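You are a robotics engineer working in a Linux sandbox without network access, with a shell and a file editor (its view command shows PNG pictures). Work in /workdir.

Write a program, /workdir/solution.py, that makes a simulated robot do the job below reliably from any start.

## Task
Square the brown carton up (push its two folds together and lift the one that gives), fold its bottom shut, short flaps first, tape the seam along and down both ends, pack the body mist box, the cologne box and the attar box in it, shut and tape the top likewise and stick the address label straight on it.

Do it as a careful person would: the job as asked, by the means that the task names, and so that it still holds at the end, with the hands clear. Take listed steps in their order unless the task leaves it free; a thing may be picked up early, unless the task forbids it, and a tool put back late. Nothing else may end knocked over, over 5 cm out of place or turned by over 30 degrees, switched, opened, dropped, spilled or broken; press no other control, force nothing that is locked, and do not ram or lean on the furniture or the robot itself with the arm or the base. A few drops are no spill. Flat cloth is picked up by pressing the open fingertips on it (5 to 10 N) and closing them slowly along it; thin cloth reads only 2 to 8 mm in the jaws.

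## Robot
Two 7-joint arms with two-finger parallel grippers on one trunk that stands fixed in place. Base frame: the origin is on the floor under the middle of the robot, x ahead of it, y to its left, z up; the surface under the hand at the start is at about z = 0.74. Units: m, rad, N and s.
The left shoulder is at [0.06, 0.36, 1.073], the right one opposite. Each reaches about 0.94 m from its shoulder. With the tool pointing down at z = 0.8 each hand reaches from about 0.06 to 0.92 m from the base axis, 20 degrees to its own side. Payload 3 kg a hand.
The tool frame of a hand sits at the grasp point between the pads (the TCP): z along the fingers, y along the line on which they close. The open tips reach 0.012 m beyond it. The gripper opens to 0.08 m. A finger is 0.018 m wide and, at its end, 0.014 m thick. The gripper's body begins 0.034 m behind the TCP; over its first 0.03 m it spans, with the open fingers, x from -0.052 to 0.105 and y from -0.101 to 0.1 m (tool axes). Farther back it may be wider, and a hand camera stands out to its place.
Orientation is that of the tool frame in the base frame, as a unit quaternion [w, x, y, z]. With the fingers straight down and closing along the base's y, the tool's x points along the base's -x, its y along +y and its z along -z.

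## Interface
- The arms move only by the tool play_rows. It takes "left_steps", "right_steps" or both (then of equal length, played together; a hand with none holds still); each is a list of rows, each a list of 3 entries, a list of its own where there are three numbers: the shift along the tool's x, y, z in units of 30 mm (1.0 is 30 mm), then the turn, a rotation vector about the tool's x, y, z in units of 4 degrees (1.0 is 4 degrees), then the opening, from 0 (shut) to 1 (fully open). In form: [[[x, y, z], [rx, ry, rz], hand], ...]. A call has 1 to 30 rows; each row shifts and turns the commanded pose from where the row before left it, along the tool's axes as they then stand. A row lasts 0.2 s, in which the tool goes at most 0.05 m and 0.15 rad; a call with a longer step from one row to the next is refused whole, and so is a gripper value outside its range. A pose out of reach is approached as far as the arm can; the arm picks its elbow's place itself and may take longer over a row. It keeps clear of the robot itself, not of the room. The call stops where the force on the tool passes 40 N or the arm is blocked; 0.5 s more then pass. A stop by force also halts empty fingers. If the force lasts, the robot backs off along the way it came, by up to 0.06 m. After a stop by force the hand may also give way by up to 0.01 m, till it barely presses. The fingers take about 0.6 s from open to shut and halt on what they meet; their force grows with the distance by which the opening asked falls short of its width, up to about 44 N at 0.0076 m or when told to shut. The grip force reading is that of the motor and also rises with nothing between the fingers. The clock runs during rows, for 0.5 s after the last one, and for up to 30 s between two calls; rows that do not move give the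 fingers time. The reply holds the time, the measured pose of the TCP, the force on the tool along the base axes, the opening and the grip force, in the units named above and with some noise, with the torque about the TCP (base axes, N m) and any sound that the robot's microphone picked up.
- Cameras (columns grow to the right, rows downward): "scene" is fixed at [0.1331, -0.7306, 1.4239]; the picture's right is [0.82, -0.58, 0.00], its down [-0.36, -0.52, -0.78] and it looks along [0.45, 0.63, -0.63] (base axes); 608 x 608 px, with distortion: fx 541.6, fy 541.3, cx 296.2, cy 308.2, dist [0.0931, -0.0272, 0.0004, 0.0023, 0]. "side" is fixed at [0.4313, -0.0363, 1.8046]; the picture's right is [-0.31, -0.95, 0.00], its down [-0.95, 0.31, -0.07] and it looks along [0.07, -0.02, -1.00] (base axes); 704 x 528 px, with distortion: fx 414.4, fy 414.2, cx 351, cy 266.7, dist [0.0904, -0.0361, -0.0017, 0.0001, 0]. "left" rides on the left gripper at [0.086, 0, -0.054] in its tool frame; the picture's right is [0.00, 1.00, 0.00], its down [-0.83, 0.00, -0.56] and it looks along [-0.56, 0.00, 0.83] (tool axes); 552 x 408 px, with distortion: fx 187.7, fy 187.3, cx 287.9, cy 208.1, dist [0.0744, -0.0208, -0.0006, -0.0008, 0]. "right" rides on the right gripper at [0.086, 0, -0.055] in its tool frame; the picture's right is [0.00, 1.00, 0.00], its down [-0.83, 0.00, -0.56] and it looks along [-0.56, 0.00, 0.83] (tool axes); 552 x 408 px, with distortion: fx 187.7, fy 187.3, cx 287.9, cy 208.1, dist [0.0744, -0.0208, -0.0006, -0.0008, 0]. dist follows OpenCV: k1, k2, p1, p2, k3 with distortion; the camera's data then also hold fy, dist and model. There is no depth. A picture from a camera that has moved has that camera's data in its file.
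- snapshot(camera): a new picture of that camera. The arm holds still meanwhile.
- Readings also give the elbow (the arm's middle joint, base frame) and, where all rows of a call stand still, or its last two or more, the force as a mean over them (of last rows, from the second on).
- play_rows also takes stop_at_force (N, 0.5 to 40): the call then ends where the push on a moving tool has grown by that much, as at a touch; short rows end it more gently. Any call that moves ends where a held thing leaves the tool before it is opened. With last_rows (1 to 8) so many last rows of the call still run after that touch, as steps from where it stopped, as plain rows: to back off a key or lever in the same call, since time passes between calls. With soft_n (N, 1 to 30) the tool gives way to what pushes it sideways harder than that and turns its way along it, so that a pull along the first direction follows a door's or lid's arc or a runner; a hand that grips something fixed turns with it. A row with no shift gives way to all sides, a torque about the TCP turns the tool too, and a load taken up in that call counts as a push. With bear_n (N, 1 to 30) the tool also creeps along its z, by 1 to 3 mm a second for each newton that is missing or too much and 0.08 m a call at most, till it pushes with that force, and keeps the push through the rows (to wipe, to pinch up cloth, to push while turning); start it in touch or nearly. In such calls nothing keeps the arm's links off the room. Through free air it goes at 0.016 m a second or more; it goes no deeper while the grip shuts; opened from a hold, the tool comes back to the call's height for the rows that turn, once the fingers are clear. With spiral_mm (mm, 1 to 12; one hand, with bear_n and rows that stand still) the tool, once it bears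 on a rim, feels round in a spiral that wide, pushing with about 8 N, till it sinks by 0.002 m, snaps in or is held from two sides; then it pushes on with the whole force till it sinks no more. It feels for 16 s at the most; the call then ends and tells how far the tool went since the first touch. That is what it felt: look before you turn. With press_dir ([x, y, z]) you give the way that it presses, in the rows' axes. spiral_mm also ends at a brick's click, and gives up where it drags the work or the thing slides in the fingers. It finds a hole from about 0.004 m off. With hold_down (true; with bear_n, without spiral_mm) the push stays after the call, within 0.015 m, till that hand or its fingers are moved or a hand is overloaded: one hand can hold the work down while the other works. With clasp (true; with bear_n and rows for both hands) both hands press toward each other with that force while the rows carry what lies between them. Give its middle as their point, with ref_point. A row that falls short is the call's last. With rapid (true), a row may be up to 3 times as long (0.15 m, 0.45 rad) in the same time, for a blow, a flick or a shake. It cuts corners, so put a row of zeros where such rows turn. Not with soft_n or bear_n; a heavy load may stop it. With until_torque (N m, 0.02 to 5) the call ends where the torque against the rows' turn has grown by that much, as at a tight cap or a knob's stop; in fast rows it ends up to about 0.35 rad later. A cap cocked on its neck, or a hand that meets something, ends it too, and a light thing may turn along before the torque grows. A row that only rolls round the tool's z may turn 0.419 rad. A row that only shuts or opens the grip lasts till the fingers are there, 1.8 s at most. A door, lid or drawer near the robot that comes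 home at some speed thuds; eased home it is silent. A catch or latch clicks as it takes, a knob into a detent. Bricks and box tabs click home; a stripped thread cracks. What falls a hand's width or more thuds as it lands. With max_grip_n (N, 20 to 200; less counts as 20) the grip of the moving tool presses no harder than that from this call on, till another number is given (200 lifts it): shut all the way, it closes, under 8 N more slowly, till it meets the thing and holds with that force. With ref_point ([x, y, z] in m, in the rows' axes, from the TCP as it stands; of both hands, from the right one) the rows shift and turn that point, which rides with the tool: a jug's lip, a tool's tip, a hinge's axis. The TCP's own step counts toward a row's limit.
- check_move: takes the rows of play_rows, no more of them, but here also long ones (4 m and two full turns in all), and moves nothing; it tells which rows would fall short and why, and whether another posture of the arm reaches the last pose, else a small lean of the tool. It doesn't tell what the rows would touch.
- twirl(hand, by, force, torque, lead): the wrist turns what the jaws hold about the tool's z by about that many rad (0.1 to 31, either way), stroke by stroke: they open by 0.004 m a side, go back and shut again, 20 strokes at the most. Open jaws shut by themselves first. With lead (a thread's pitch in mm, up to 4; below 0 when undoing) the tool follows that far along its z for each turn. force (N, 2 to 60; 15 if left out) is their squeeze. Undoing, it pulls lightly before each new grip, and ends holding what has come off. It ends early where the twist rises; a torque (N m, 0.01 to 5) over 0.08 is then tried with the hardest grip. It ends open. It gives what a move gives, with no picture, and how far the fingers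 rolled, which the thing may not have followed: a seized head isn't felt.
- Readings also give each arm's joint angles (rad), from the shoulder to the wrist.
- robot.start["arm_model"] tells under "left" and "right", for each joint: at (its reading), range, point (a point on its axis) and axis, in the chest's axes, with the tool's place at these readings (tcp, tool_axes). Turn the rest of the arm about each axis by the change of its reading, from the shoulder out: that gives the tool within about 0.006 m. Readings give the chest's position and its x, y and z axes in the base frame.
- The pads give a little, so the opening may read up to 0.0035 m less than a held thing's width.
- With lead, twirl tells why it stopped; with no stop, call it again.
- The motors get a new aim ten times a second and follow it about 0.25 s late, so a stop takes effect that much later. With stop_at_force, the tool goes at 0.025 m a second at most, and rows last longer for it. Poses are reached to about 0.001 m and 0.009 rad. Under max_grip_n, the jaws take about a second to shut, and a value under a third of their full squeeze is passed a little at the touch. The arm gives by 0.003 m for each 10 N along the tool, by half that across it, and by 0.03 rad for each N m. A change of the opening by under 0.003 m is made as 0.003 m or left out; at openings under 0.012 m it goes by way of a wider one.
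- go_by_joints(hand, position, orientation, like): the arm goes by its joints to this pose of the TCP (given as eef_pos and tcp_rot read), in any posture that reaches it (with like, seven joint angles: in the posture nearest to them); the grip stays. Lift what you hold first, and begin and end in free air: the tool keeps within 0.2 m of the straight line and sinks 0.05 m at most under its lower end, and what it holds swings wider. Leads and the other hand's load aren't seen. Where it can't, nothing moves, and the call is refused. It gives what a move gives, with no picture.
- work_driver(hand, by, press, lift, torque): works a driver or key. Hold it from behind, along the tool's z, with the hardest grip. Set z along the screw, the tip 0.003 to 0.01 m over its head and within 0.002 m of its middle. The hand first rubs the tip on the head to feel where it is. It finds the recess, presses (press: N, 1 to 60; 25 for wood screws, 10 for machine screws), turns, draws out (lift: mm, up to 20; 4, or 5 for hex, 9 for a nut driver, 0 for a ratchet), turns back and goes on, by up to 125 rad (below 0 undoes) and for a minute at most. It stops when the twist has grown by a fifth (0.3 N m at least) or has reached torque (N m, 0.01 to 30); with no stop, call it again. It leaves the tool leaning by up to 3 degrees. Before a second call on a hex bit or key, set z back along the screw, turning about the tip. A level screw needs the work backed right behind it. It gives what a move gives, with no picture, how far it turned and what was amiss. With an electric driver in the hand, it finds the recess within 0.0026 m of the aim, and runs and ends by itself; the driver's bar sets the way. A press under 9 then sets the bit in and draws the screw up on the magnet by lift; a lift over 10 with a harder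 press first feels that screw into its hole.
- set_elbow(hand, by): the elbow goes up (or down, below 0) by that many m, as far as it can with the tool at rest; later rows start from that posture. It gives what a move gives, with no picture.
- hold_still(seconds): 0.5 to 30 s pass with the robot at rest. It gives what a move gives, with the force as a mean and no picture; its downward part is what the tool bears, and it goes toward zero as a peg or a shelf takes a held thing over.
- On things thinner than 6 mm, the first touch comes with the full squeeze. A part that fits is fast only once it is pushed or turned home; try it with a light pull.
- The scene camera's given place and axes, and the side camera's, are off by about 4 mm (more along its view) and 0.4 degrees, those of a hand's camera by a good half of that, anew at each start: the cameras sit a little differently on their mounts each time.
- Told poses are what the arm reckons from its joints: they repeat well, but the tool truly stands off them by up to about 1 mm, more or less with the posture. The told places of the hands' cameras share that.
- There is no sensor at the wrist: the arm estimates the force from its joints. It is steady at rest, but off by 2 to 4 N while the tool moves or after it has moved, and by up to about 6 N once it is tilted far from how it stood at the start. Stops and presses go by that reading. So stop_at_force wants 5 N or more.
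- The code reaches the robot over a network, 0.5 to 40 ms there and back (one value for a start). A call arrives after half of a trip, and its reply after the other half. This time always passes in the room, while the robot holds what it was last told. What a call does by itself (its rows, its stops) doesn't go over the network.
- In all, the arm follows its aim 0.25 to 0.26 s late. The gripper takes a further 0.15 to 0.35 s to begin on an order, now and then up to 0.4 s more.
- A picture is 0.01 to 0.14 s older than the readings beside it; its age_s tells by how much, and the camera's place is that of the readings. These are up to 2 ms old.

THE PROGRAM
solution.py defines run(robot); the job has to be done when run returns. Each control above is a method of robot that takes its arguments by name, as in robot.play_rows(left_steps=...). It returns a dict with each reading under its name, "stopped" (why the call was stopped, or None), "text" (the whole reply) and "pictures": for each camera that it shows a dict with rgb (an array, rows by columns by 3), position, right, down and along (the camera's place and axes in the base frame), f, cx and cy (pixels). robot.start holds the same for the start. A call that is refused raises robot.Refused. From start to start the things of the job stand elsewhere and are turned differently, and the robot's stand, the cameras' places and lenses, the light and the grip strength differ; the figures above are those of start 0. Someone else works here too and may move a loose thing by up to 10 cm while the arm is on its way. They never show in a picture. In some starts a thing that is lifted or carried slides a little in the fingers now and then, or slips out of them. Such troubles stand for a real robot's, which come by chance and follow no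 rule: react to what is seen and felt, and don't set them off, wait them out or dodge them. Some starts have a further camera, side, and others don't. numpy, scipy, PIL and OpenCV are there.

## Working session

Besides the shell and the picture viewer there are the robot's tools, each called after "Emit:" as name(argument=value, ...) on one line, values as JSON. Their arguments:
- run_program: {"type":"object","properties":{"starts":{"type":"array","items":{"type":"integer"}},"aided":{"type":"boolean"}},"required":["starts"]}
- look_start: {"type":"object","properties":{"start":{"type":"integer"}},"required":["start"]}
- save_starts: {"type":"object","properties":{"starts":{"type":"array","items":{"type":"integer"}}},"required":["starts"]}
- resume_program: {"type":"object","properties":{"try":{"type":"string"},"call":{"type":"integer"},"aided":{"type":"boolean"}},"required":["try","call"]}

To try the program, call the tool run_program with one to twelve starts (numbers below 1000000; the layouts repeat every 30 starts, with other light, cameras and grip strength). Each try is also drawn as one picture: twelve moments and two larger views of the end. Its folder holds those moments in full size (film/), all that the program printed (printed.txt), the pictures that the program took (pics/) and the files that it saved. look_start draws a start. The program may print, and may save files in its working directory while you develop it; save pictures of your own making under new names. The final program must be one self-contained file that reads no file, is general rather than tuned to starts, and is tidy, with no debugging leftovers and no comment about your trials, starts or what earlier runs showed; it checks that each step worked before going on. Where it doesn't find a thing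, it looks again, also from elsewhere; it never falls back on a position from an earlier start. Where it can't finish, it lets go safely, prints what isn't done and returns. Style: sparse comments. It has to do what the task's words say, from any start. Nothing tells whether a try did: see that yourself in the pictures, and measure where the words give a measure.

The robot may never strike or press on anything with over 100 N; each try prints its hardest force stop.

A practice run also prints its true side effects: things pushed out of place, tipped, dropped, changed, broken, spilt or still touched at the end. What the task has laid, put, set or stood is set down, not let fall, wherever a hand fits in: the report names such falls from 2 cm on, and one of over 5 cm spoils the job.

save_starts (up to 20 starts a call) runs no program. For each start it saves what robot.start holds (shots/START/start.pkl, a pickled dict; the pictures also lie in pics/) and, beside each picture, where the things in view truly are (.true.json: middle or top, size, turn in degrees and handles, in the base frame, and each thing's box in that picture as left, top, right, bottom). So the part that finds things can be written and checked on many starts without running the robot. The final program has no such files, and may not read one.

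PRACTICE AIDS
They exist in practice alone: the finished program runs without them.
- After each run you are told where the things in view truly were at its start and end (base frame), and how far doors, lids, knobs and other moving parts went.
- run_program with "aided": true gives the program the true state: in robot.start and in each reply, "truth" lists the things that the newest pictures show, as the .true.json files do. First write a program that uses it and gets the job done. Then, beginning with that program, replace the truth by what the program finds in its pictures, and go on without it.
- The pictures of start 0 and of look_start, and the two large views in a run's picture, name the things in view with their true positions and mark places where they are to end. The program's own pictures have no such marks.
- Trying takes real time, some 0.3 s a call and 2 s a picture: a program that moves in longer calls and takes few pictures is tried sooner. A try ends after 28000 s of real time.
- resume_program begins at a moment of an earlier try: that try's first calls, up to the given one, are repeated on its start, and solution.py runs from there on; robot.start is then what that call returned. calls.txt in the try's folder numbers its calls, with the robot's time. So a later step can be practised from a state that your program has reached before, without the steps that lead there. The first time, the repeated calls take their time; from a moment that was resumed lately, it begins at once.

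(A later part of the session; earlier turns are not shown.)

```bash
cd /workdir && sed -n 255,440p src/j_job.py
```

```text
        arms.reach(above(way[-1], 0.02), grip=0.015)
        self.lost.append(name)
        need(not arms.feel(10, left=way[0]), f"the hand cannot get at the {name}")
        depth = arms.press({L: way[0]}, {L: -Z}, 6, 0.0004, first=0.004)[L]
        arms.move(above(way[-1], -depth - 0.002), speed=0.04)

    # ------------------------------------------------------------ taking and putting

    def find_lost(self):
        if self.lost:
            if self.scene.carton is not None and GUN not in self.lost:
                self.scene.measure_carton()
            self.scene.survey(self.lost)
            self.arms.rest(*HANDS)
            if GUN in self.lost:
                self.fetch_gun()
            self.lost = []

    def way_home(self, place):
        """The hand's best way with the fallen gun; where none will do, one to a handier spot."""
        scene, blocks = self.scene, self.scene.around(GUN)

        def merit(way):
            return min(0.5, *scene.rate(way, AT_GUN, blocks=blocks))

        goals = [self.homes[GUN] @ turn(Z, yaw) for yaw in (0, 30, -30, 60, -60, 90)]
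        room = moved([pose(), shift(0.17 * (place[2, 2] < 0))], GUN_SHAPE)
        goals.sort(key=lambda goal: clearance(moved(goal, room), blocks) < 0)
        grips = [(camera, lean) for lean in (0, 22) for camera in (-X, X)]
        way = max((fetching(place, goal, *grip) for goal in goals for grip in grips), key=merit)
        spot = vec(max(0.55, scene.near + 0.12), -0.47)
        if merit(way) < 0 and math.dist(spot, place[:2, 3]) > 0.05:
            return max([way] + [shifting(place, spot, *grip) for grip in grips], key=merit)
        return way

    def fetch_gun(self):
        """Brings the fallen gun back to its place, in more than one go if it has to be turned over or round."""
        arms, scene = self.arms, self.scene
        for _ in range(6):
            place = scene.places[GUN]
            if np.less(gap(place, self.homes[GUN]), (0.04, 0.25)).all():
                return
            grip, *way = self.way_home(place)
            arms.reach(right=above(grip, 0.05), grip=0.08)
            if self.grasp(R, grip, 0.07, (0.017, 0.036), 200 if place[2, 2] > -0.5 else 20):
                try:
                    arms.rise(R, level=way[0][2, 3], speed=0.08)
                    arms.travel(right=way[0])
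                    arms.move(right=way[:-1], speed=0.06)
                finally:
                    if arms.width(R) > 0.015:
                        arms.feel(15, right=at_height(arms.aim[R], way[-1][2, 3]))
                    arms.grip([R], 0.08)
            scene.survey([GUN], [R])
        raise Failed("the fallen tape gun could not be brought back")

    def hover(self, name, hands_at):
        """Goes over a thing, and follows it until a look from there agrees with the look before."""
        scene = self.scene
        for _ in range(5):
            place = scene.places[name]
            views = hands_at(place)
            if not scene.see(name, scene.look_from(**views), within=0.13):
                scene.survey([name], list(views))
            elif alike(place, scene.places[name], 0.008, 6):
                return scene.places[name]
        raise Failed(f"the {name} was not found where it was")

    def best_grip(self, name, grips, blocks=None):
        frames = self.scene.places[name] @ grips
        on_end = self.scene.places[name][2, 3] > TABLE + 0.04
        scores = self.scene.rate(frames, AT_BOX, blocks=blocks or self.scene.around(name)) - 2 * on_end
        liking = 0.05 * (frames[:, 1, 0] - frames[:, 0, 0]) - 0.004 * np.arange(len(grips))
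        best = (np.minimum(scores, 0.7) + liking).argmax()
        return scores[best], grips[best]

    def grasp(self, hand, goal, opening, widths, force):
        """From over the goal, feels down to it and shuts. Goes up again unless the fingers then hold such a width."""
        arms = self.arms
        arms.move(**{hand: above(goal, 0.035)}, speed=0.05, grip=opening, rest=1)
        if not arms.feel(9, **{hand: goal}):
            arms.grip([hand], max(0, widths[0] - 0.02), force)
            if widths[0] < arms.width(hand) < widths[1]:
                return True
            arms.grip([hand], opening)
        arms.move(**{hand: above(goal, 0.05)}, speed=0.05)
        return False

    def take(self, hand, name, choose_grip, *fingers):
        """Lifts a thing, after a last look from just over it. Returns the grip."""
        arms = self.arms
        for _ in range(5):
            place = self.hover(name, lambda at: {hand: above(at @ choose_grip(), 0.14)})
            grip = choose_grip()
            arms.reach(**{hand: above(place @ grip, 0.05)}, level=arms.aim[hand][2, 3])
            if self.scene.still_there(name, hand) and self.grasp(hand, place @ grip, *fingers):
                self.loads[hand] = name, arms.width(hand), grip
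                self.homes.setdefault(name, place)
                arms.move(**{hand: lifting(place, grip, arms.squeeze(hand))}, speed=0.04, spin=0.5)
                return grip
        raise Failed(f"the {name} could not be taken")

    def take_box(self, name, grips):
        def choose_grip():
            score, grip = self.best_grip(name, grips)
            need(score > -0.3 or grips is PARKING_GRIPS, f"the {name} lies where it cannot be taken for packing")
            return grip

        self.homes.pop(name, None)
        return self.take(L, name, choose_grip, 0.07, (0.031, 0.057), 20)

    def take_gun(self):
        self.take(R, GUN, lambda: GUN_GRIP, 0.06, (0.017, 0.027), 200)

    def check_load(self, hand):
        name, width, _ = self.loads[hand]
        need(self.arms.width(hand) > width - 0.007, f"the {name} slipped out of the fingers")

    def carry(self, hand, goal):
        """Carries the hand's load no higher than it takes to clear the other things."""
        arms, name = self.arms, self.loads[hand][0]
        way, shape, blocks = arms.swing(hand, goal), WITH_BOX if name in BOXES else WITH_GUN, self.scene.around(name)
        for level in np.arange(TABLE + 0.1, HIGH + 0.05, 0.035):
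            heights = np.linspace(max(level, way[0][2, 3]), max(level, goal[2, 3]), len(way))
            if clearance(moved(list(map(at_height, way, heights)), shape), blocks) > 0.015:
                break
        arms.reach(**{hand: goal}, level=level)
        self.check_load(hand)

    def put(self, hand, place):
        arms, (name, _, grip) = self.arms, self.loads[hand]
        way = lifting(place, grip, arms.squeeze(hand))[::-1]
        self.carry(hand, way[0])
        arms.move(**{hand: way}, speed=0.04, spin=0.5)
        arms.feel(8, **{hand: above(place @ grip, -0.001)})
        self.check_load(hand)
        arms.grip([hand], arms.width(hand) + 0.02)
        self.scene.places[name] = place
        del self.loads[hand]
        arms.rise(hand, level=TABLE + 0.15)

    def tidy_gun(self):
        """A gun that has slid in the fingers comes to lie off its place, and is put right."""
        for _ in range(4):
            place = self.hover(GUN, lambda at: {R: above(at @ GUN_GRIP, 0.14)})
            if alike(place, self.homes.setdefault(GUN, place), 0.022, 12):
                del self.homes[GUN]
                return
            self.take_gun()
            self.put(R, self.homes[GUN])
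        raise Failed("the tape gun could not be put back")

    # ------------------------------------------------------------ squaring up

    def look_at_flat(self):
        def hands_at(place):
            middle = place[:3, 3]
            return {h: viewing(np.clip(middle + (-0.04, 0.17 * SIDE[h], 0.36), (0.38, -9, 0), (0.62, 9, 9)),
                               middle + (0.03, 0.03 * SIDE[h], 0), X) for h in HANDS}
        return self.hover("flat carton", hands_at)

    def lay_out(self):
        """Slides the flat carton to where both folds can be reached."""
        arms, scene = self.arms, self.scene
        spots = grid((0.1, 0.125, 0.15, 0.18, 0.22), np.arange(-0.25, 0.11, 0.04), (-100, -90, -80))
        frames = vec(*(flat_pose(scene.near + x, y, TABLE, yaw) for x, y, yaw in spots))
        for _ in range(4):
            start = goal = self.look_at_flat()
            scores, score = scene.rate(frames, SQUEEZING, RISING_SHAPE), scene.rate(start, SQUEEZING, RISING_SHAPE)[0]
            if score < 0.5 * scores.max() or abs(yaw_of(start) + 92) > 16:
                goal = frames[np.argmax(scores - detours(start, frames))]
            way = scene.way(start, goal, FLAT_SHAPE)
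            self.rooms["flat"] = np.vstack([room_for(goal, SQUEEZING),
                                            moved(start if goal is start else way, FLAT_SHAPE)])
            before = arms.last["clock"]
            self.make_room()
            if goal is start:
                return start if arms.last["clock"] == before else self.look_at_flat()
            options = [shift(y=y) @ turn(Z, yaw)
                       for yaw, y in grid((0, 20, -20, 35, -35), (0, 0.02, -0.02, 0.04, -0.04))
                       if abs(y) + 0.115 * abs(sin(yaw)) < 0.076]
            option = max(options, key=lambda t: min(0.7, scene.rate(way[::4] @ t, DRAGGING).min()))
            over = hands(start @ option @ dragging(0.02))
            arms.reach(**over, grip=0.07, level=TABLE + 0.15)
            arms.press(over, {L: -Z, R: -Z}, 8, 0.0003, first=0.009)
            hold = inv(start) @ vec(arms.aim[L], arms.aim[R])
```

```bash
cd /workdir && cat src/c_arms.py src/i_keys.py
```

```text
# ---------------------------------------------------------------- arms

HIGH = 1.05


class Arms:
    """Turns poses in the base frame into rows and keeps track of what was commanded."""

    def __init__(self, robot):
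        self.robot = robot
        self.last = robot.start
        self.chains = {h: Chain(robot.start["arm_model"][h], robot.start["chest position"]) for h in HANDS}
        self.aim = {h: self.measured(h) for h in HANDS}
        self.opening = {h: min(0.08, self.width(h)) for h in HANDS}
        self.agreed = {h: 4 for h in HANDS}
        self.heard = ""

    def measured(self, hand):
        w, x, y, z = self.last[hand + "_tcp_rot"]
        return pose(self.last[hand + "_eef_pos"], Rotation.from_quat([x, y, z, w]).as_matrix())

    def width(self, hand):
        return self.last[hand + "_grip_width"]

    def squeeze(self, hand):
        return self.last[hand + "_finger_force"]

    def force(self, hand):
        return np.array(self.last[hand + "_wrist_force"])

    def joints(self, hand):
        return np.array(self.last[hand + "_joint angles"])

    def play(self, steps, **options):
        """steps: for each hand a list of (pose, opening), one for each row."""
        count = len(next(iter(steps.values())))
        size = math.ceil(count / math.ceil(count / 30))
        for first in range(0, count, size):
            rows = {}
            for hand, path in steps.items():
                at, rows[hand + "_steps"] = self.aim[hand], []
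                for t, opening in path[first:first + size]:
                    move = at[:3, :3].T @ (t[:3, 3] - at[:3, 3]) / 0.03
                    spin = np.degrees(turn_between(at, t)) / 4
                    rows[hand + "_steps"].append([move.tolist(), spin.tolist(), min(1.0, float(opening) / 0.08)])
                    at = t
                self.aim[hand], self.opening[hand] = at, opening
            try:
                self.last = self.robot.play_rows(**rows, **options)
            except self.robot.Refused as why:
                self.last = {**self.last, "stopped": str(why), "text": ""}
            self.heard += " ".join(line for line in self.last["text"].splitlines() if line.startswith("heard"))
            self.check(steps)

    def check(self, hands):
        why = self.last["stopped"]
        astray = any(d > 0.02 or a > 0.15 for d, a in (gap(self.aim[h], self.measured(h)) for h in hands))
        if not why and (astray or "out of reach" in self.last["text"]):
            why = "a pose was out of reach"
        if why:
            self.aim.update({h: self.measured(h) for h in hands})
            self.agreed.update({h: 0 for h in hands})
            raise Failed(why)

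    def move(self, left=None, right=None, speed=0.22, spin=0.7, grip=None, rest=0, **options):
        """Goes through one pose or a list of poses with either hand or both in step."""
        paths = {h: np.reshape(p, (-1, 4, 4)) for h, p in ((L, left), (R, right)) if p is not None}
        opening = {h: self.opening[h] if grip is None else grip for h in paths}
        at = {h: self.aim[h] for h in paths}
        steps = {h: [] for h in paths}
        for k in range(max(map(len, paths.values()))):
            to = {h: p[min(k, len(p) - 1)] for h, p in paths.items()}
            seconds = max(max(d / speed, a / spin) for d, a in (gap(at[h], to[h]) for h in paths))
            count = max(1, math.ceil(seconds / 0.2 - 1e-6))
            for h in paths:
                steps[h] += [(blend(at[h], to[h], (i + 1) / count), opening[h]) for i in range(count)]
            at = to
        for h in paths:
            steps[h] += steps[h][-1:] * rest
        self.play(steps, **options)

    def both(self, pairs, **options):
        self.move(*np.swapaxes(np.reshape(pairs, (-1, 2, 4, 4)), 0, 1), **options)

    def feel(self, force, **goals):
        """Goes slowly and stops at a touch of that force. True if it did."""
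        try:
            self.move(**goals, speed=0.024, stop_at_force=force)
        except Failed:
            return True
        return False

    def swing(self, hand, goal):
        """A straight way to the goal that turns the wrist the way round that keeps it within its range."""
        at, chain = self.aim[hand], self.chains[hand]
        start = lean_and_yaw(at, 0)
        end = lean_and_yaw(goal, start[2])
        ways = [[pose(at[:3, 3] + (goal[:3, 3] - at[:3, 3]) * f, leaning(*(start + (e - start) * f)))
                 for f in np.linspace(0, 1, 9)] for e in (end, end - Z * math.copysign(360, end[2] - start[2]))]
        twists = np.unwrap(chain.postures(ways)[0][:, 6].reshape(2, -1))
        twists = twists[:, -1] - twists[:, 0] + self.joints(hand)[6]
        return ways[np.abs(twists - EASY[6]).argmin()]

    def travel(self, left=None, right=None, speed=0.22, spin=0.7, **options):
        """Goes through free air, where the measured pose shows how far the commanded one has crept."""
        ways = {h: self.swing(h, goal) for h, goal in ((L, left), (R, right)) if goal is not None}
        ways = {h: [way[0], *self.chains[h].within_reach(way[1:])] for h, way in ways.items()}
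        seconds = max(max(d / speed, a / spin) for way in ways.values() for d, a in map(gap, way, way[1:]))
        stages = np.linspace(0, 8, math.ceil(8 * seconds / 0.2 + 1e-3) + 1)[1:] - 1e-9
        self.move(**{h: [blend(way[int(s)], way[int(s) + 1], s % 1) for s in stages] for h, way in ways.items()},
                  speed=speed * 1.02, spin=spin * 1.02, **options)
        for hand in ways:
            if self.width(hand) > 0.03 or not self.agreed[hand]:
                self.agreed[hand] += 1
                self.aim[hand] = blend(self.aim[hand], self.measured(hand), 1 / min(5, self.agreed[hand]))
            self.unwind(hand)

    def rise(self, *hands, level=HIGH, speed=0.18):
        low = {h: at_height(self.aim[h], level) for h in hands if self.aim[h][2, 3] < level - 0.01}
        if low:
            self.move(**{h: self.chains[h].within_reach([blend(self.aim[h], t, 0.5), t]) for h, t in low.items()},
                      speed=speed)

    def reach(self, left=None, right=None, level=HIGH, **options):
        """Goes up, across and down to the poses, slowly at the end."""
        goals = {h: t for h, t in ((L, left), (R, right)) if t is not None}
        self.rise(*goals, level=level)
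        for hand in goals:
            self.unwind(hand, beyond=0.7)
        self.travel(**{h: above(t, max(0, level - t[2, 3])) for h, t in goals.items()}, **options)
        drop = max(level - t[2, 3] for t in goals.values())
        if drop > 0:
            heights = [z for z in (0.035, 0.02, 0.01) if z < drop] + [0]
            self.move(**{h: [blend(t, self.aim[h], z / drop) for z in heights] for h, t in goals.items()}, speed=0.15)

    def rest(self, *hands):
        aside = 0.33 + max([0] + [-SIDE[h] * self.aim[h][1, 3] for h in HANDS if h not in hands])
        self.reach(**{h: pose((0.48, SIDE[h] * aside, 1.1), down(-45 * SIDE[h])) for h in hands})
        for hand in hands:
            self.unwind(hand, freely=True)

    def grip(self, hands, opening, force=200):
        self.move(**{h: self.aim[h] for h in hands}, grip=opening, rest=5, max_grip_n=force)

    def press(self, starts, towards, force, give, reach=0.012, first=0.0):
        """From poses just clear of a thing, the hands go on until each pushes with that force. Returns how far.

        give is how far a hand yields for each newton; the first step is `first` longer.
        """
        self.move(**starts, speed=0.05, rest=2)
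        idle = {h: self.force(h) for h in starts}
        depth = {h: first + 0.6 * force * give for h in starts}
        for _ in range(10):
            self.move(**{h: pose(towards[h] * depth[h]) @ starts[h] for h in starts}, speed=0.015, rest=2)
            missing = {h: force - (idle[h] - self.force(h)) @ towards[h] for h in starts}
            if all(-0.5 * force < m < 0.2 * force for m in missing.values()):
                break
            depth = {h: depth[h] + 0.8 * missing[h] * give for h in starts}
            if max(depth.values()) > first + force * give + reach:
                raise Failed("a hand met nothing where it was to press")
        return depth

    def unwind(self, hand, beyond=0.25, freely=False):
        """Brings a twisted arm back to its comfortable posture; unless freely, in steps that hardly move the hand."""
        t, chain, now = self.aim[hand], self.chains[hand], self.joints(hand)
        easy = chain.postures(t)[0][0]
        twist = np.abs(easy - now).max()
        if twist <= beyond:
            return
        count = round(twist / 0.5)
        way, margins = chain.postures([t] * (count + 1), np.linspace(now, easy, count + 1))
        if np.abs(np.diff(way, axis=0)).max() > 0.9 or margins[1:].min() < 0:
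            way = [now, easy] if freely else []
        x, y, z, w = Rotation.from_matrix(t[:3, :3]).as_quat()
        for joints in way[1:]:
            try:
                self.last = self.robot.go_by_joints(hand=hand, position=t[:3, 3].tolist(), orientation=[w, x, y, z],
                                                    like=joints.tolist())
            except self.robot.Refused:
                return
            self.check([hand])


# ---------------------------------------------------------------- what each stage asks of the arms
# A key holds, for one hand or both, a pose in the carton's frame and the shape of the hand with its load.

def pair_keys(opening, *pairs):
    return [{hand: (t, hand_shape(opening)) for hand, t in zip(HANDS, pair)} for pair in pairs]


def room_for(frame, keys):
    return np.vstack([moved(frame @ t, shape) for key in keys for t, shape in key.values()])


# The line between two opposite upright edges, about which the carton is turned over: before and after.
DIAGONAL = shift(z=-0.051) @ turn(Z, 31.75)
TURNED_DIAGONAL = shift(z=-0.041) @ turn(Z, -31.75) @ turn(X, 180)
WITH_GUN = np.vstack([hand_shape(0.02), moved(inv(GUN_GRIP), GUN_SHAPE)])
WITH_BOX = np.vstack([hand_shape(0.05), balls(grid(np.linspace(-0.06, 0.06, 5), [0], [0.012]), 0.035)])
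FLAT_SHAPE = hoops(rectangle(FLAT, 0.005), rectangle(FLAT * 0.6, 0.005))
RISING_SHAPE = hoops(*(rectangle(FLAT, z) for z in (0.005, 0.04, FEEDER)))
OVERBENT_SHAPE = hoops(*(apply(turn(Z, 38), vec((-0.075, 0, z), (0.073, -0.145, z), (0.075, 0, z), (-0.073, 0.145, z)))
                         for z in (-0.15, -0.093, FLAP)))
SPLAYED_SHAPE = np.vstack([carton_shape(UPRIGHT), hoops(*(rectangle(OUTER + out * FLAP, 0) for out in (X, Y)))])
DRAGGING = pair_keys(0.07, dragging(0.005), dragging(0.1))
SQUEEZING = pair_keys(0.05, at_folds(0.014), above(at_folds(0.014), 0.1), lifting_fold(25))
ERECTING = pair_keys(0.05, FOLD_LINE @ between_folds(OVERBEND), FOLD_LINE @ between_folds(60, gap_width=0.02))
CARRYING = pair_keys(0.06, pinching(0))
FOLDING = pair_keys(0.08, pushing(-0.02, 0.045), pushing(0.024, -0.024))
SHUTTING = pair_keys(0.08, (ON_SHORT_FLAPS, on_edge(Y, -10)), (ON_SHORT_FLAPS, on_edge(Y, 56)),
                     (OVER_NEAR_FLAP, on_edge(Y, 56)), (on_edge(-Y, -15), on_edge(Y, 56)),
                     (on_edge(-Y, 28), on_edge(Y, 88))) + [
    {L: (left, hand_shape(0.08)), R: (rolling(*point), WITH_GUN)}
    for left, point in ((ON_SEAM, (*UP_FIRST_END[0][:3], -65, -0.02)), (ON_SEAM, UP_FIRST_END[0]),
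                        (ON_SEAM, ONTO_SEAM[-1]), (BESIDE_SEAM, DOWN_SECOND_END[-1]),
                        (BESIDE_SEAM, (*CUTTING[2], -0.03)))]
LIFTING = pair_keys(0.036, *(DIAGONAL @ clasping(width, 76) for width in (0, 0.025)))
LOWERING = pair_keys(0.036, *(TURNED_DIAGONAL @ clasping(width, 104) for width in (0, 0.025)))
PACKING = pair_keys(0.04, *(splaying(axis, angle) for axis in (X, Y) for angle in (16, -90)), pushing(-0.08, 0.02, 20),
                    pushing(0.024, -0.02, 20), raising(-65), raising(15)) + [
    {L: (t, hand_shape(0.06))} for t in BOX_PLACES] + CARRYING
LABELLING = pair_keys(0.03, (ON_LABEL, labelling(0)), (ON_LABEL, labelling(0, 0.04)))
AT_GUN = [{R: (shift(z=-back), hand_shape(0.06))} for back in (0, 0.06)]
AT_BOX = [{L: (shift(z=-back), hand_shape(0.07))} for back in (0, 0.06, 0.12, 0.25)]
# For each stage: the height of the rim, the yaws to choose from, the keys, and the carton's shape.
STAGES = {"erect": (UPENDED, range(-144, -111, 8), ERECTING + FOLDING + CARRYING, OVERBENT_SHAPE),
          "bottom": (UPENDED, range(-200, -111, 8), SHUTTING + CARRYING, carton_shape(UPENDED)),
          "turned": (UPRIGHT, range(-84, -51, 8), LOWERING + CARRYING, carton_shape(UPRIGHT)),
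          "pack": (UPRIGHT, range(-152, -95, 8), PACKING, SPLAYED_SHAPE),
          "top": (UPRIGHT, range(-200, -111, 8), SHUTTING + LABELLING + CARRYING, carton_shape(UPRIGHT))}
SPLAYED = -50, -50, -40, -40
PACKING_GRIPS = vec(*(turn(Z, yaw) @ box_grip() for yaw in (0, 180)))
PARKING_GRIPS = vec(*(turn(Z, yaw) @ box_grip(offset, roll, pitch)
                      for pitch, offset, roll, yaw in grid((0, -25, 25), (0, 0.03, -0.03), (0, 15, -15), (0, 180))))
```

```bash
cd /workdir && cat src/h_scene.py src/g_looks.py
```

```text
# ---------------------------------------------------------------- the scene

class Scene:
    """Where the things are, as the hand cameras last saw them."""

    def __init__(self, arms):
        self.arms = arms
        self.places, self.mounts = {}, {}
        self.near, self.left, self.top = XS[0], YS[-1], None
        self.carton, self.skew, self.flaps = None, 0.0, np.zeros(4)

    def shoot(self, *hands):
        pictures = []
        for hand in hands:
            data = self.arms.robot.snapshot(camera=hand)["pictures"][hand]
            picture = Picture(data, self.arms.measured(hand), self.arms.width(hand))
            if len(self.mounts.setdefault(hand, [])) < 3 and self.arms.width(hand) > 0.0795:
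                self.mounts[hand] += mount_errors(picture)
            pictures.append(picture.correct(np.median(self.mounts[hand] or [0 * X], 0)))
        return pictures

    def look_from(self, level=HIGH, **views):
        views = {hand: self.arms.chains[hand].within_reach([t])[0] for hand, t in views.items()}
        close = all(np.less(gap(t, self.arms.aim[hand]), (0.03, 0.5)).all() for hand, t in views.items())
        self.arms.reach(**views, level=0 if close else level, grip=0.08)
        return self.shoot(*views)

    def see_table(self, pictures):
        bare = ndimage.binary_opening(plan_view(pictures, "table", 0) > 0.4, iterations=2)
        parts, count = ndimage.label(bare)
        if not count:
            raise Failed("the table was not found")
        bare = parts == np.bincount(parts[bare]).argmax()
        self.near = np.percentile(XS[bare.argmax(0)[bare.any(0)]], 30)
        self.left = np.percentile(YS[::-1][bare[:, ::-1].argmax(1)[bare.any(1)]], 60)
        self.top = cv2.fillConvexPoly(np.uint8(bare), cv2.convexHull(cv2.findNonZero(np.uint8(bare))), 1) > 0

    def see(self, name, pictures, within=9.0):
        """Searches for a thing within that distance of where it was, and measures it. True if it is there."""
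        allowed = (XS[:, None] > self.near) & (YS < self.left) & (self.top | (name in ("label", "leaflet")))
        if name in self.places:
            allowed &= near_to(self.places[name], within)
        if name in BOXES and GUN in self.places:
            allowed &= ~near_to(self.places[GUN] @ shift(-0.04), 0.2)
        if name in BOXES and self.carton is not None:
            faces = standing(self.carton[2, 3])(*self.carton[:2, 3], yaw_of(self.carton), self.skew, *self.flaps)
            pictures = [picture.blank(rims(faces)) for picture in pictures]
        fallen = name == GUN and name in self.places and len(pictures) > 1
        place, quality = fallen_gun(pictures, allowed & (YS < 0.3)) if fallen else lying_thing(name, pictures, allowed)
        if quality < 0.35:
            return False
        self.places[name] = place
        if name == "label":
            self.places["feeder"] = place
        return True

    def still_there(self, name, hand):
        place = self.places[name]
        colour, faces = LOOKS[name][2], faces_of(name, place[2, 3])

        def slid(x, y, yaw):
            return apply(shift(x, y) @ turn(Z, yaw, place[:3, 3]) @ place, faces)

        (x, y, yaw), quality = fit([(p, colour, slid) for p in self.shoot(hand)], (0, 0, 0), (0.01, 0.01, 10))
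        return quality > 0.3 and math.hypot(x, y) < 0.008 and abs(yaw) < 6

    def between_hands(self, flat):
        """Whether each hand, low over its fold, sees card where the flat carton's end should be."""
        ends = [apply(flat, grid(end * vec(0.1, 0.125, 0.15), np.linspace(-0.108, 0.108, 5), [0.01]))
                for end in (-1, 1)]
        sights = [picture.shows("card", points) for picture, points in zip(self.shoot(*HANDS), ends)]
        return all(has.sum() > 0.85 * clear.sum() for has, clear in sights)

    def survey(self, names, hands=HANDS):
        """Looks over the table from one place after another until all these things are found."""
        pictures, missing = [], list(names)
        for k, (x, *sides) in enumerate(((0.42, 0.2, -0.36), (0.56, 0.36, -0.56), (0.62, 0.1, -0.25), (0.4, 0, -0.65))):
            ahead = max(0.1, self.near + 0.3 - x)
            pictures += self.look_from(**{h: viewing((x, y, 1.2), (x + ahead, 0.85 * y, TABLE), X)
                                          for h, y in zip(HANDS, sides) if h in hands})
            if not self.places:
                self.see_table(pictures)
            if k > (2 if GUN in missing and GUN in self.places else 0):
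                missing = [name for name in missing if not self.see(name, pictures)]
                if not set(missing) - {"leaflet"}:
                    return
        raise Failed("not found: " + ", ".join(missing))

    def see_carton(self, pictures):
        rim = self.carton[2, 3]
        sightings = [(p, "card", standing(rim)) for p in pictures]
        yaw = yaw_of(self.carton)
        found = spot(pictures, plain_patches("card", OUTER, 0, rim - TABLE),
                     yaw + np.arange(-40, 41, 8), near_to(self.carton, 0.15))
        guesses = [(*guess, self.skew, *self.flaps) for guess in ((*self.carton[:2, 3], yaw), found[0])]
        (x, y, yaw, skew, *flaps), quality = best_fit(sightings, guesses, (0.008, 0.008, 4, 4, 12, 12, 12, 12))
        if quality > 0.5:
            self.carton, self.skew, self.flaps = flat_pose(x, y, rim, yaw), skew, vec(*flaps)
        return quality > 0.5

    def measure_carton(self, hands=HANDS):
        """Looks at the standing carton from its sides."""
        pictures = []
        for ahead, aside, height in (0.08, 0.27, 0.4), (0.2, 0.2, 0.4), (0.1, 0.3, 0.5):
            middle = vec(*self.carton[:2, 3], TABLE + 0.06)
            x, aside = np.clip(middle[0] + ahead, 0.45, 0.68), aside + 0.05 * (len(hands) == 1)
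            eyes = {h: vec(x, middle[1] + SIDE[h] * aside, TABLE + height) for h in hands}
            views = {h: viewing(eye, middle + Z * 0.08, middle - eye + Z * height) for h, eye in eyes.items()}
            pictures += self.look_from(**views)
            if len(pictures) > 1 and self.see_carton(pictures):
                return
        raise Failed("the carton does not stand as it should")

    def is_taped(self):
        """Looks from both ends whether the tape's line is everywhere more orange than the card beside it."""
        pictures = []
        for hand, out in zip(HANDS, (-X, X)):
            frames = vec(*(self.carton @ turn(Z, yaw, out * 0.1) @ tips_at(out * 0.13 + Z * height, out, tilt)
                           for height, tilt, yaw in grid((0.035, 0.07), (10, -10), (0, 30, -30))))
            scores = self.rate(frames, [{hand: (pose(), hand_shape(0.08))}], blocks=self.blocks())
            self.arms.rest(*HANDS)
            pictures += self.look_from(**{hand: frames[np.minimum(scores, 0.7).argmax()]})
        line = [(along, 0, SHUT) for along in np.linspace(-0.09, 0.09, 10)]
        line += [(end * OUTER[0], 0, z) for end in (-1, 1) for z in (-0.008, -0.026)]
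        points = apply(self.carton, vec(*line)[:, None] + np.outer((-0.04, -0.008, 0, 0.008, 0.04), Y))
        warmth = vec(*(p.warmth(points) for p in pictures))
        contrast = np.median(warmth[..., 1:4], -1) - warmth[..., ::4].mean(-1)
        # The tape may glare in one of the two views.
        return min(*contrast[:, :10].max(0), *contrast[0, 10:12], *contrast[1, 12:]) > 0.1

    def is_packed(self, name):
        inside = grid(np.linspace(-0.09, 0.09, 19), np.linspace(-0.06, 0.06, 13), [TABLE - UPRIGHT + 0.04])
        for aside in 0, -0.06:
            pictures = self.look_from(left=self.carton @ viewing((aside, aside - 0.04, 0.27), (0, 0, 0), Y))
            if share(pictures, BOXES[name], apply(self.carton, inside)).mean() > 0.05:
                return True
        return False

    def see_label(self, frame):
        """Looks down on the carton. How the label lies in the given frame, or None if it is not there."""
        picture, = self.look_from(TABLE + 0.3, left=self.carton @ viewing((0, -0.08, 0.26), (0, 0.03, 0), Y))
        if share([picture], "white", apply(frame, grid(*np.outer(LABEL, np.linspace(-0.8, 0.8, 7))))).mean() < 0.4:
            return None
        sighting = picture, "white", lambda x, y, yaw: apply(frame @ flat_pose(x, y, 0, yaw), [rectangle(LABEL, 0)])
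        (x, y, yaw), quality = fit([sighting], (0, 0, 0), (0.01, 0.01, 10))
        return flat_pose(x, y, 0, yaw) if quality > 0.45 else pose()

    def blocks(self, *without):
        return [(place @ middle, half) for name, place in self.places.items() if name not in without
                for middle, half in BULK.get(name, [])] + ARM_BASES

    def on_table(self, points):
        inner = ndimage.binary_erosion(self.top & (XS[:, None] > self.near) & (YS < self.left), iterations=13)
        return ndimage.map_coordinates(inner, np.transpose((points - vec(XS[0], YS[0])) / CELL), order=0)

    def around(self, *names):
        return self.blocks(*names) + ([] if self.carton is None else carton_blocks(self.carton, self.flaps))

    def rate(self, frames, keys, body=None, blocks=None):
        """For each frame, how well the keys are reached clear of the things and the other arm. 1 is ample."""
        frames = np.reshape(frames, (-1, 4, 4))
        blocks = self.blocks("flat carton", *BOXES) if blocks is None else blocks
        shape = np.vstack([room_for(pose(), keys)] + ([] if body is None else [body]))
        scores = np.minimum(1, [clearance(moved(frame, shape), blocks) / 0.015 for frame in frames])
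        for key in keys:
            hopeful, links = scores > -1, []
            if not hopeful.any():
                break
            for hand, (t, _) in key.items():
                joints, margins = self.arms.chains[hand].postures(frames[hopeful] @ t)
                scores[hopeful] = np.minimum(scores[hopeful], margins / 0.25)
                links.append(self.arms.chains[hand].links(joints))
            if len(links) == 2:
                apart = np.linalg.norm(links[0][:, :, None] - links[1][:, None], axis=3)
                apart[:, :4, :4] = 1
                scores[hopeful] = np.minimum(scores[hopeful], (apart.min((1, 2)) - GIRTH) / 0.025)
        return np.maximum(scores, -1)

    def way(self, start, goal, body):
        """A way along the table, bowed toward the robot as far as it takes to pass the things."""
        blocks = self.blocks("flat carton", *BOXES)
        ways = [[shift(-bow * sin(180 * f)) @ blend(start, goal, f) for f in np.linspace(0, 1, 13)]
                for bow in (0, 0.025, 0.05, 0.08)]
        return max(ways, key=lambda way: min(0.012, clearance(moved(way[1:-1], body), blocks)))

    def best_stand(self, rim, yaws, merit):
        """Where the carton stands best: first coarsely, then finely.

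        On a table that begins far off it keeps to the right, to leave the boxes room, and its shut bottom may jut out.
        """
        far = np.clip(self.near - 0.46, 0, 0.05)
        edge = self.near - far * (rim == UPRIGHT)
        options = coarse = grid((0.008, 0.025, 0.045, 0.07, 0.1, 0.13),
                                np.arange(-0.29, min(0.26, self.left - 0.13), 0.03), yaws)
        for _ in range(2):
            frames = vec(*(flat_pose(edge + 0.1 * abs(cos(yaw)) + 0.07 * abs(sin(yaw)) + x, y, rim, yaw)
                           for x, y, yaw in options))
            best = np.argsort(60 * far * np.maximum(-0.08, options[:, 1]) - merit(frames))[:5]
            options = np.vstack(options[best, None] + grid((-0.01, 0, 0.01), (-0.011, 0, 0.011), (-3, 0, 3)))
            options = np.clip(options, coarse.min(0), coarse.max(0))
        return frames[best[0]]

    def parking(self, name, grip, room, later):
        """A spot of bare table outside the room, where the box can be put with that grip and later be taken from."""
        blocks = self.around(name)
        room = room[room[:, 2] - room[:, 3] < TABLE + 0.06]
        spots = grid(np.arange(0.25, 0.93, 0.03), np.arange(self.left - 0.071, 0, -0.03))
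        frames = vec(*(flat_pose(x, y, TABLE, yaw) for x, y in spots[self.on_table(spots)]
                       for yaw in range(0, 360, 45)))
        frames = frames[self.arms.chains[L].postures(above(frames @ grip, 0.2))[1] > 0.1]
        scores = vec(*(min(clearance(room, [(t @ shift(z=BOX[2]), BOX)]), clearance(moved(t, BOX_SHAPE), blocks))
                       for t in frames))
        best = np.argsort(-scores)[:max(100, np.sum(scores > 0.025))]
        frames, scores = frames[best], (scores[best] - 0.01) / 0.025
        again = np.max([self.rate(frames @ g, AT_BOX, blocks=self.blocks(name, "flat carton") + later)
                        for g in PACKING_GRIPS], 0)
        scores = np.min([scores, again, self.rate(frames @ grip, AT_BOX, blocks=blocks)], 0)
        far_left = frames[:, 1, 3] + 0.3 * frames[:, 0, 3]
        return frames[np.argmax(np.interp(scores, (-1, 0.5, 0.9), (-6, 0, 0.2)) + far_left)]


def faces_of(name, z):
    """A thing's outline. A box on its narrow side or on end is placed so high that its top is where it would be."""
    if name not in BOXES:
        return LOOKS[name][3]
    upward = np.abs(2 * (BOX - BOX[2]) + TABLE - z).argmin()
    return cuboid(vec(*np.delete(BOX, upward), 0), TABLE - z, 2 * BOX[2])


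def lying_thing(name, pictures, allowed):
    """Where a thing lies and how well that fits."""
    patches, yaws, colour, _ = LOOKS[name]
    guess, score = spot(pictures, patches, yaws, allowed)
    if score < (0.25 if name in BOXES else 0.6):
        return None, 0

    def measure(z):
        guesses = [guess + Z * by for by in ((0, -45, 45, 90) if name in BOXES else (0,))]
        sightings = [(p, colour, lying(faces_of(name, z), z)) for p in pictures]
        (x, y, yaw), quality = best_fit(sightings, guesses, (0.01, 0.01, 10))
        return flat_pose(x, y, z, yaw), quality

    found = measure(TABLE)
    if name in BOXES and found[1] < 0.7:
        tipped = max(map(measure, TABLE + 2 * (BOX[:2] - BOX[2])), key=lambda find: find[1])
        if tipped[1] > max(0.6, found[1] + 0.2):
            return tipped
    return found


def fallen_gun(pictures, allowed):
    """The gun's pose on any side, flat or propped up. Its handle is measured; the rest is where it hides the table."""
    finds = []
    body = np.vstack([disc(HUB - Z * z, 0.053) for z in (0, 0.046)]
                     + [disc(ROLLER + Z * z, 0.01) for z in (-0.022, 0.022)])

    def middle(x, y, yaw, z, pitch):
        return flat_pose(x, y, TABLE + z, yaw) @ turn(Y, pitch)

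    def handle(half, *values):
        return apply(middle(*values), cuboid(vec(half, 0.011, 0), -0.012, 0.012))

    for height, pitch in (0.025, 0), (0.045, -22), (0.05, 0), (0.075, 20), (0.12, 28), (0.165, 50):
        patches = [("red", weight / 3, height - x * sin(pitch),
                    (patch(-0.021, 0.021, -0.01, 0.01) + (x, y)) * (cos(pitch), 1))
                   for x in (-0.043, 0, 0.043) for y, weight in ((0, 1), (0.028, -0.5), (-0.028, -0.5))]
        guess, score = spot(pictures, patches, range(-180, 180, 6), ndimage.binary_dilation(allowed, iterations=20))
        (half, *values), quality = fit([(p, "red", handle) for p in pictures], (0.06, *guess, height, pitch),
                                       (0.01, 0.01, 0.01, 10, 0.01, 5))
        for yaw, roll in grid((0, 180), range(0, 360, 90)):
            place = middle(*values) @ turn(Z, yaw) @ turn(X, roll) @ pose(X * (0.0646 - half) - HANDLE)
            card, table = (share(pictures, colour, apply(place, body)).mean() for colour in ("card", "table"))
            likely = score > 0.45 and allowed[near_to(place @ pose(HUB), 0.02)].any()
            finds.append((place, likely * ((score + quality + card) / 2 - table)))
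    return max(finds, key=lambda find: find[1])


def near_to(place, radius):
    return np.hypot(XS[:, None] - place[0, 3], YS - place[1, 3]) < radius


def detours(start, frames):
    return vec(*(d + 0.1 * a for d, a in (gap(start, frame) for frame in frames)))


def carton_blocks(carton, flaps):
    spread = FLAP * np.sin(np.radians(np.maximum(0, np.negative(flaps)))).reshape(2, 2).max(1)
    tops = [(carton @ shift(z=FLAP / 2), OUTER + (*spread * part, FLAP / 2)) for part in (vec(1, 0.3), vec(0.3, 1))]
    return [(carton @ shift(z=-0.1), OUTER + Z * 0.1), *tops]


# ---------------------------------------------------------------- how the things look

def patch(x0, x1, y0, y1):
    return grid(np.arange(x0 + 0.001, x1, 0.003), np.arange(y0 + 0.001, y1, 0.003))


def frame_patch(half, width):
    points = patch(-half[0] - width, half[0] + width, -half[1] - width, half[1] + width)
    return points[(np.abs(points) > half[:2]).any(1)]


def ring_patch(centre, inner, outer):
    points = patch(-outer, outer, -outer, outer)
    radius = np.linalg.norm(points, axis=1)
    return points[(inner <= radius) & (radius < outer)] + centre[:2]


def plain_patches(colour, half, *heights):
    return [(colour, sign / len(heights), height, points) for height in heights
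            for sign, points in ((1, patch(-half[0], half[0], -half[1], half[1])), (-1, frame_patch(half, 0.015)))]


def sleeve(foot, top):
    return np.stack([foot, np.roll(foot, -1, 0), np.roll(top, -1, 0), top], 1)


def cuboid(half, low, high):
    return np.vstack([sleeve(rectangle(half, low), rectangle(half, high)), [rectangle(half, high)]])


def disc(centre, radius):
    rim = vec(*((cos(a), sin(a), 0) for a in range(0, 360, 18))) * radius + centre
    return np.stack([rim[:9], rim[1:10], rim[18:9:-1], rim[:10:-1]], 1)


def lying(faces, z):
    return lambda x, y, yaw: apply(flat_pose(x, y, z, yaw), faces)


def standing(rim):
    """The walls and the four upper flaps of the carton, whose end walls may be skewed."""
    def shape(x, y, yaw, skew, *flaps):
        faces = list(sleeve(rectangle(OUTER, TABLE - rim), rectangle(OUTER, CARD / 2)))
        for out, angle in zip(SIDES, flaps):
            along = np.cross(Z, out) * (INNER - 0.003)
            faces.append([on_flap(out, angle, r, CARD / 2) + along * s
                          for r, s in ((0, -1), (0, 1), (FLAP, 1), (FLAP, -1))])
        return apply(flat_pose(x, y, rim, yaw), np.array(faces) @ vec(X, (-sin(skew), cos(skew), 0), Z))
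    return shape


PADS = np.vstack([cuboid(vec(0.0078, 0.0052, 0), -0.0051, 0.011) + (-0.0005, y, 0) for y in (-0.045, 0.045)])
BOXES = {"body mist box": "crimson", "cologne box": "yellow", "attar box": "navy"}
# For each thing: the patches and yaws to search for, and the colour and faces of its outline.
LOOKS = {
    "flat carton": (plain_patches("card", FLAT, 0.006), range(-180, 0, 5), "card", cuboid(FLAT, 0, 0.009) + X * 0.002),
    GUN: ([("red", 0.4, 0.035, patch(-0.153, -0.025, -0.028, -0.007)), ("red", 0.3, HUB[2], ring_patch(HUB, 0, 0.036)),
           ("card", 0.3, HUB[2], ring_patch(HUB, 0.039, 0.055))], range(-180, 180, 6), "red",
          np.vstack([cuboid(vec(0.0646, 0.0106, 0), -0.013, 0.013) + HANDLE, disc(HUB, 0.0367)])),
    "label": ([("white", 0.5, FEEDER, patch(-0.038, 0.038, -0.04, 0.04)),
               ("dark", 0.5, FEEDER, np.vstack([patch(-0.06, 0.06, 0.043, 0.1), patch(-0.06, -0.042, -0.01, 0.043),
                                               patch(0.042, 0.06, -0.01, 0.043)]))],
              range(-270, 90, 6), "white", rectangle(LABEL, FEEDER)[None]),
    "leaflet": ([("white", 0.4, 0.008, patch(-0.21, 0.21, -0.093, -0.086)),
                 ("table", 0.3, 0, patch(-0.21, 0.21, -0.11, -0.1)),
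                 ("white", 0.3, 0.06, patch(-0.21, 0.21, -0.06, -0.045))], range(-130, -50, 3), "white",
                vec(((-0.21, -0.0965, 0), (0.21, -0.0965, 0), (0.21, 0.0965, 0.265), (-0.21, 0.0965, 0.265)))),
    **{name: (plain_patches(colour, BOX, 0, 0.036), range(-90, 90, 9), colour, None) for name, colour in BOXES.items()}}
# The room that each thing takes: blocks, given by their middle and half size.
BULK = {"flat carton": [(shift(z=0.005), FLAT + 0.005)],
        GUN: [(shift(-0.088, -0.0175, 0.022), (0.066, 0.012, 0.022)),
              (shift(0.036, 0.003, 0.029), (0.052, 0.06, 0.029)),
              (shift(0.115, -0.03, 0.029), (0.04, 0.033, 0.029))],
        "feeder": [(shift(0, 0.043, FEEDER / 2), (0.06, 0.059, FEEDER / 2)), (shift(z=FEEDER), LABEL + 0.002)],
        "leaflet": [(shift(0, 0.016, 0.121) @ turn(X, -36), (0.21, 0.02, 0.17))],
        **{name: [(shift(z=BOX[2]), BOX)] for name in BOXES}}
ARM_BASES = [(shift(0.06, y, z), half) for y in (-0.36, 0.36)
             for z, half in ((0.9, (0.07, 0.07, 0.25)), (1.073, (0.07, 0.135, 0.075)))]
```

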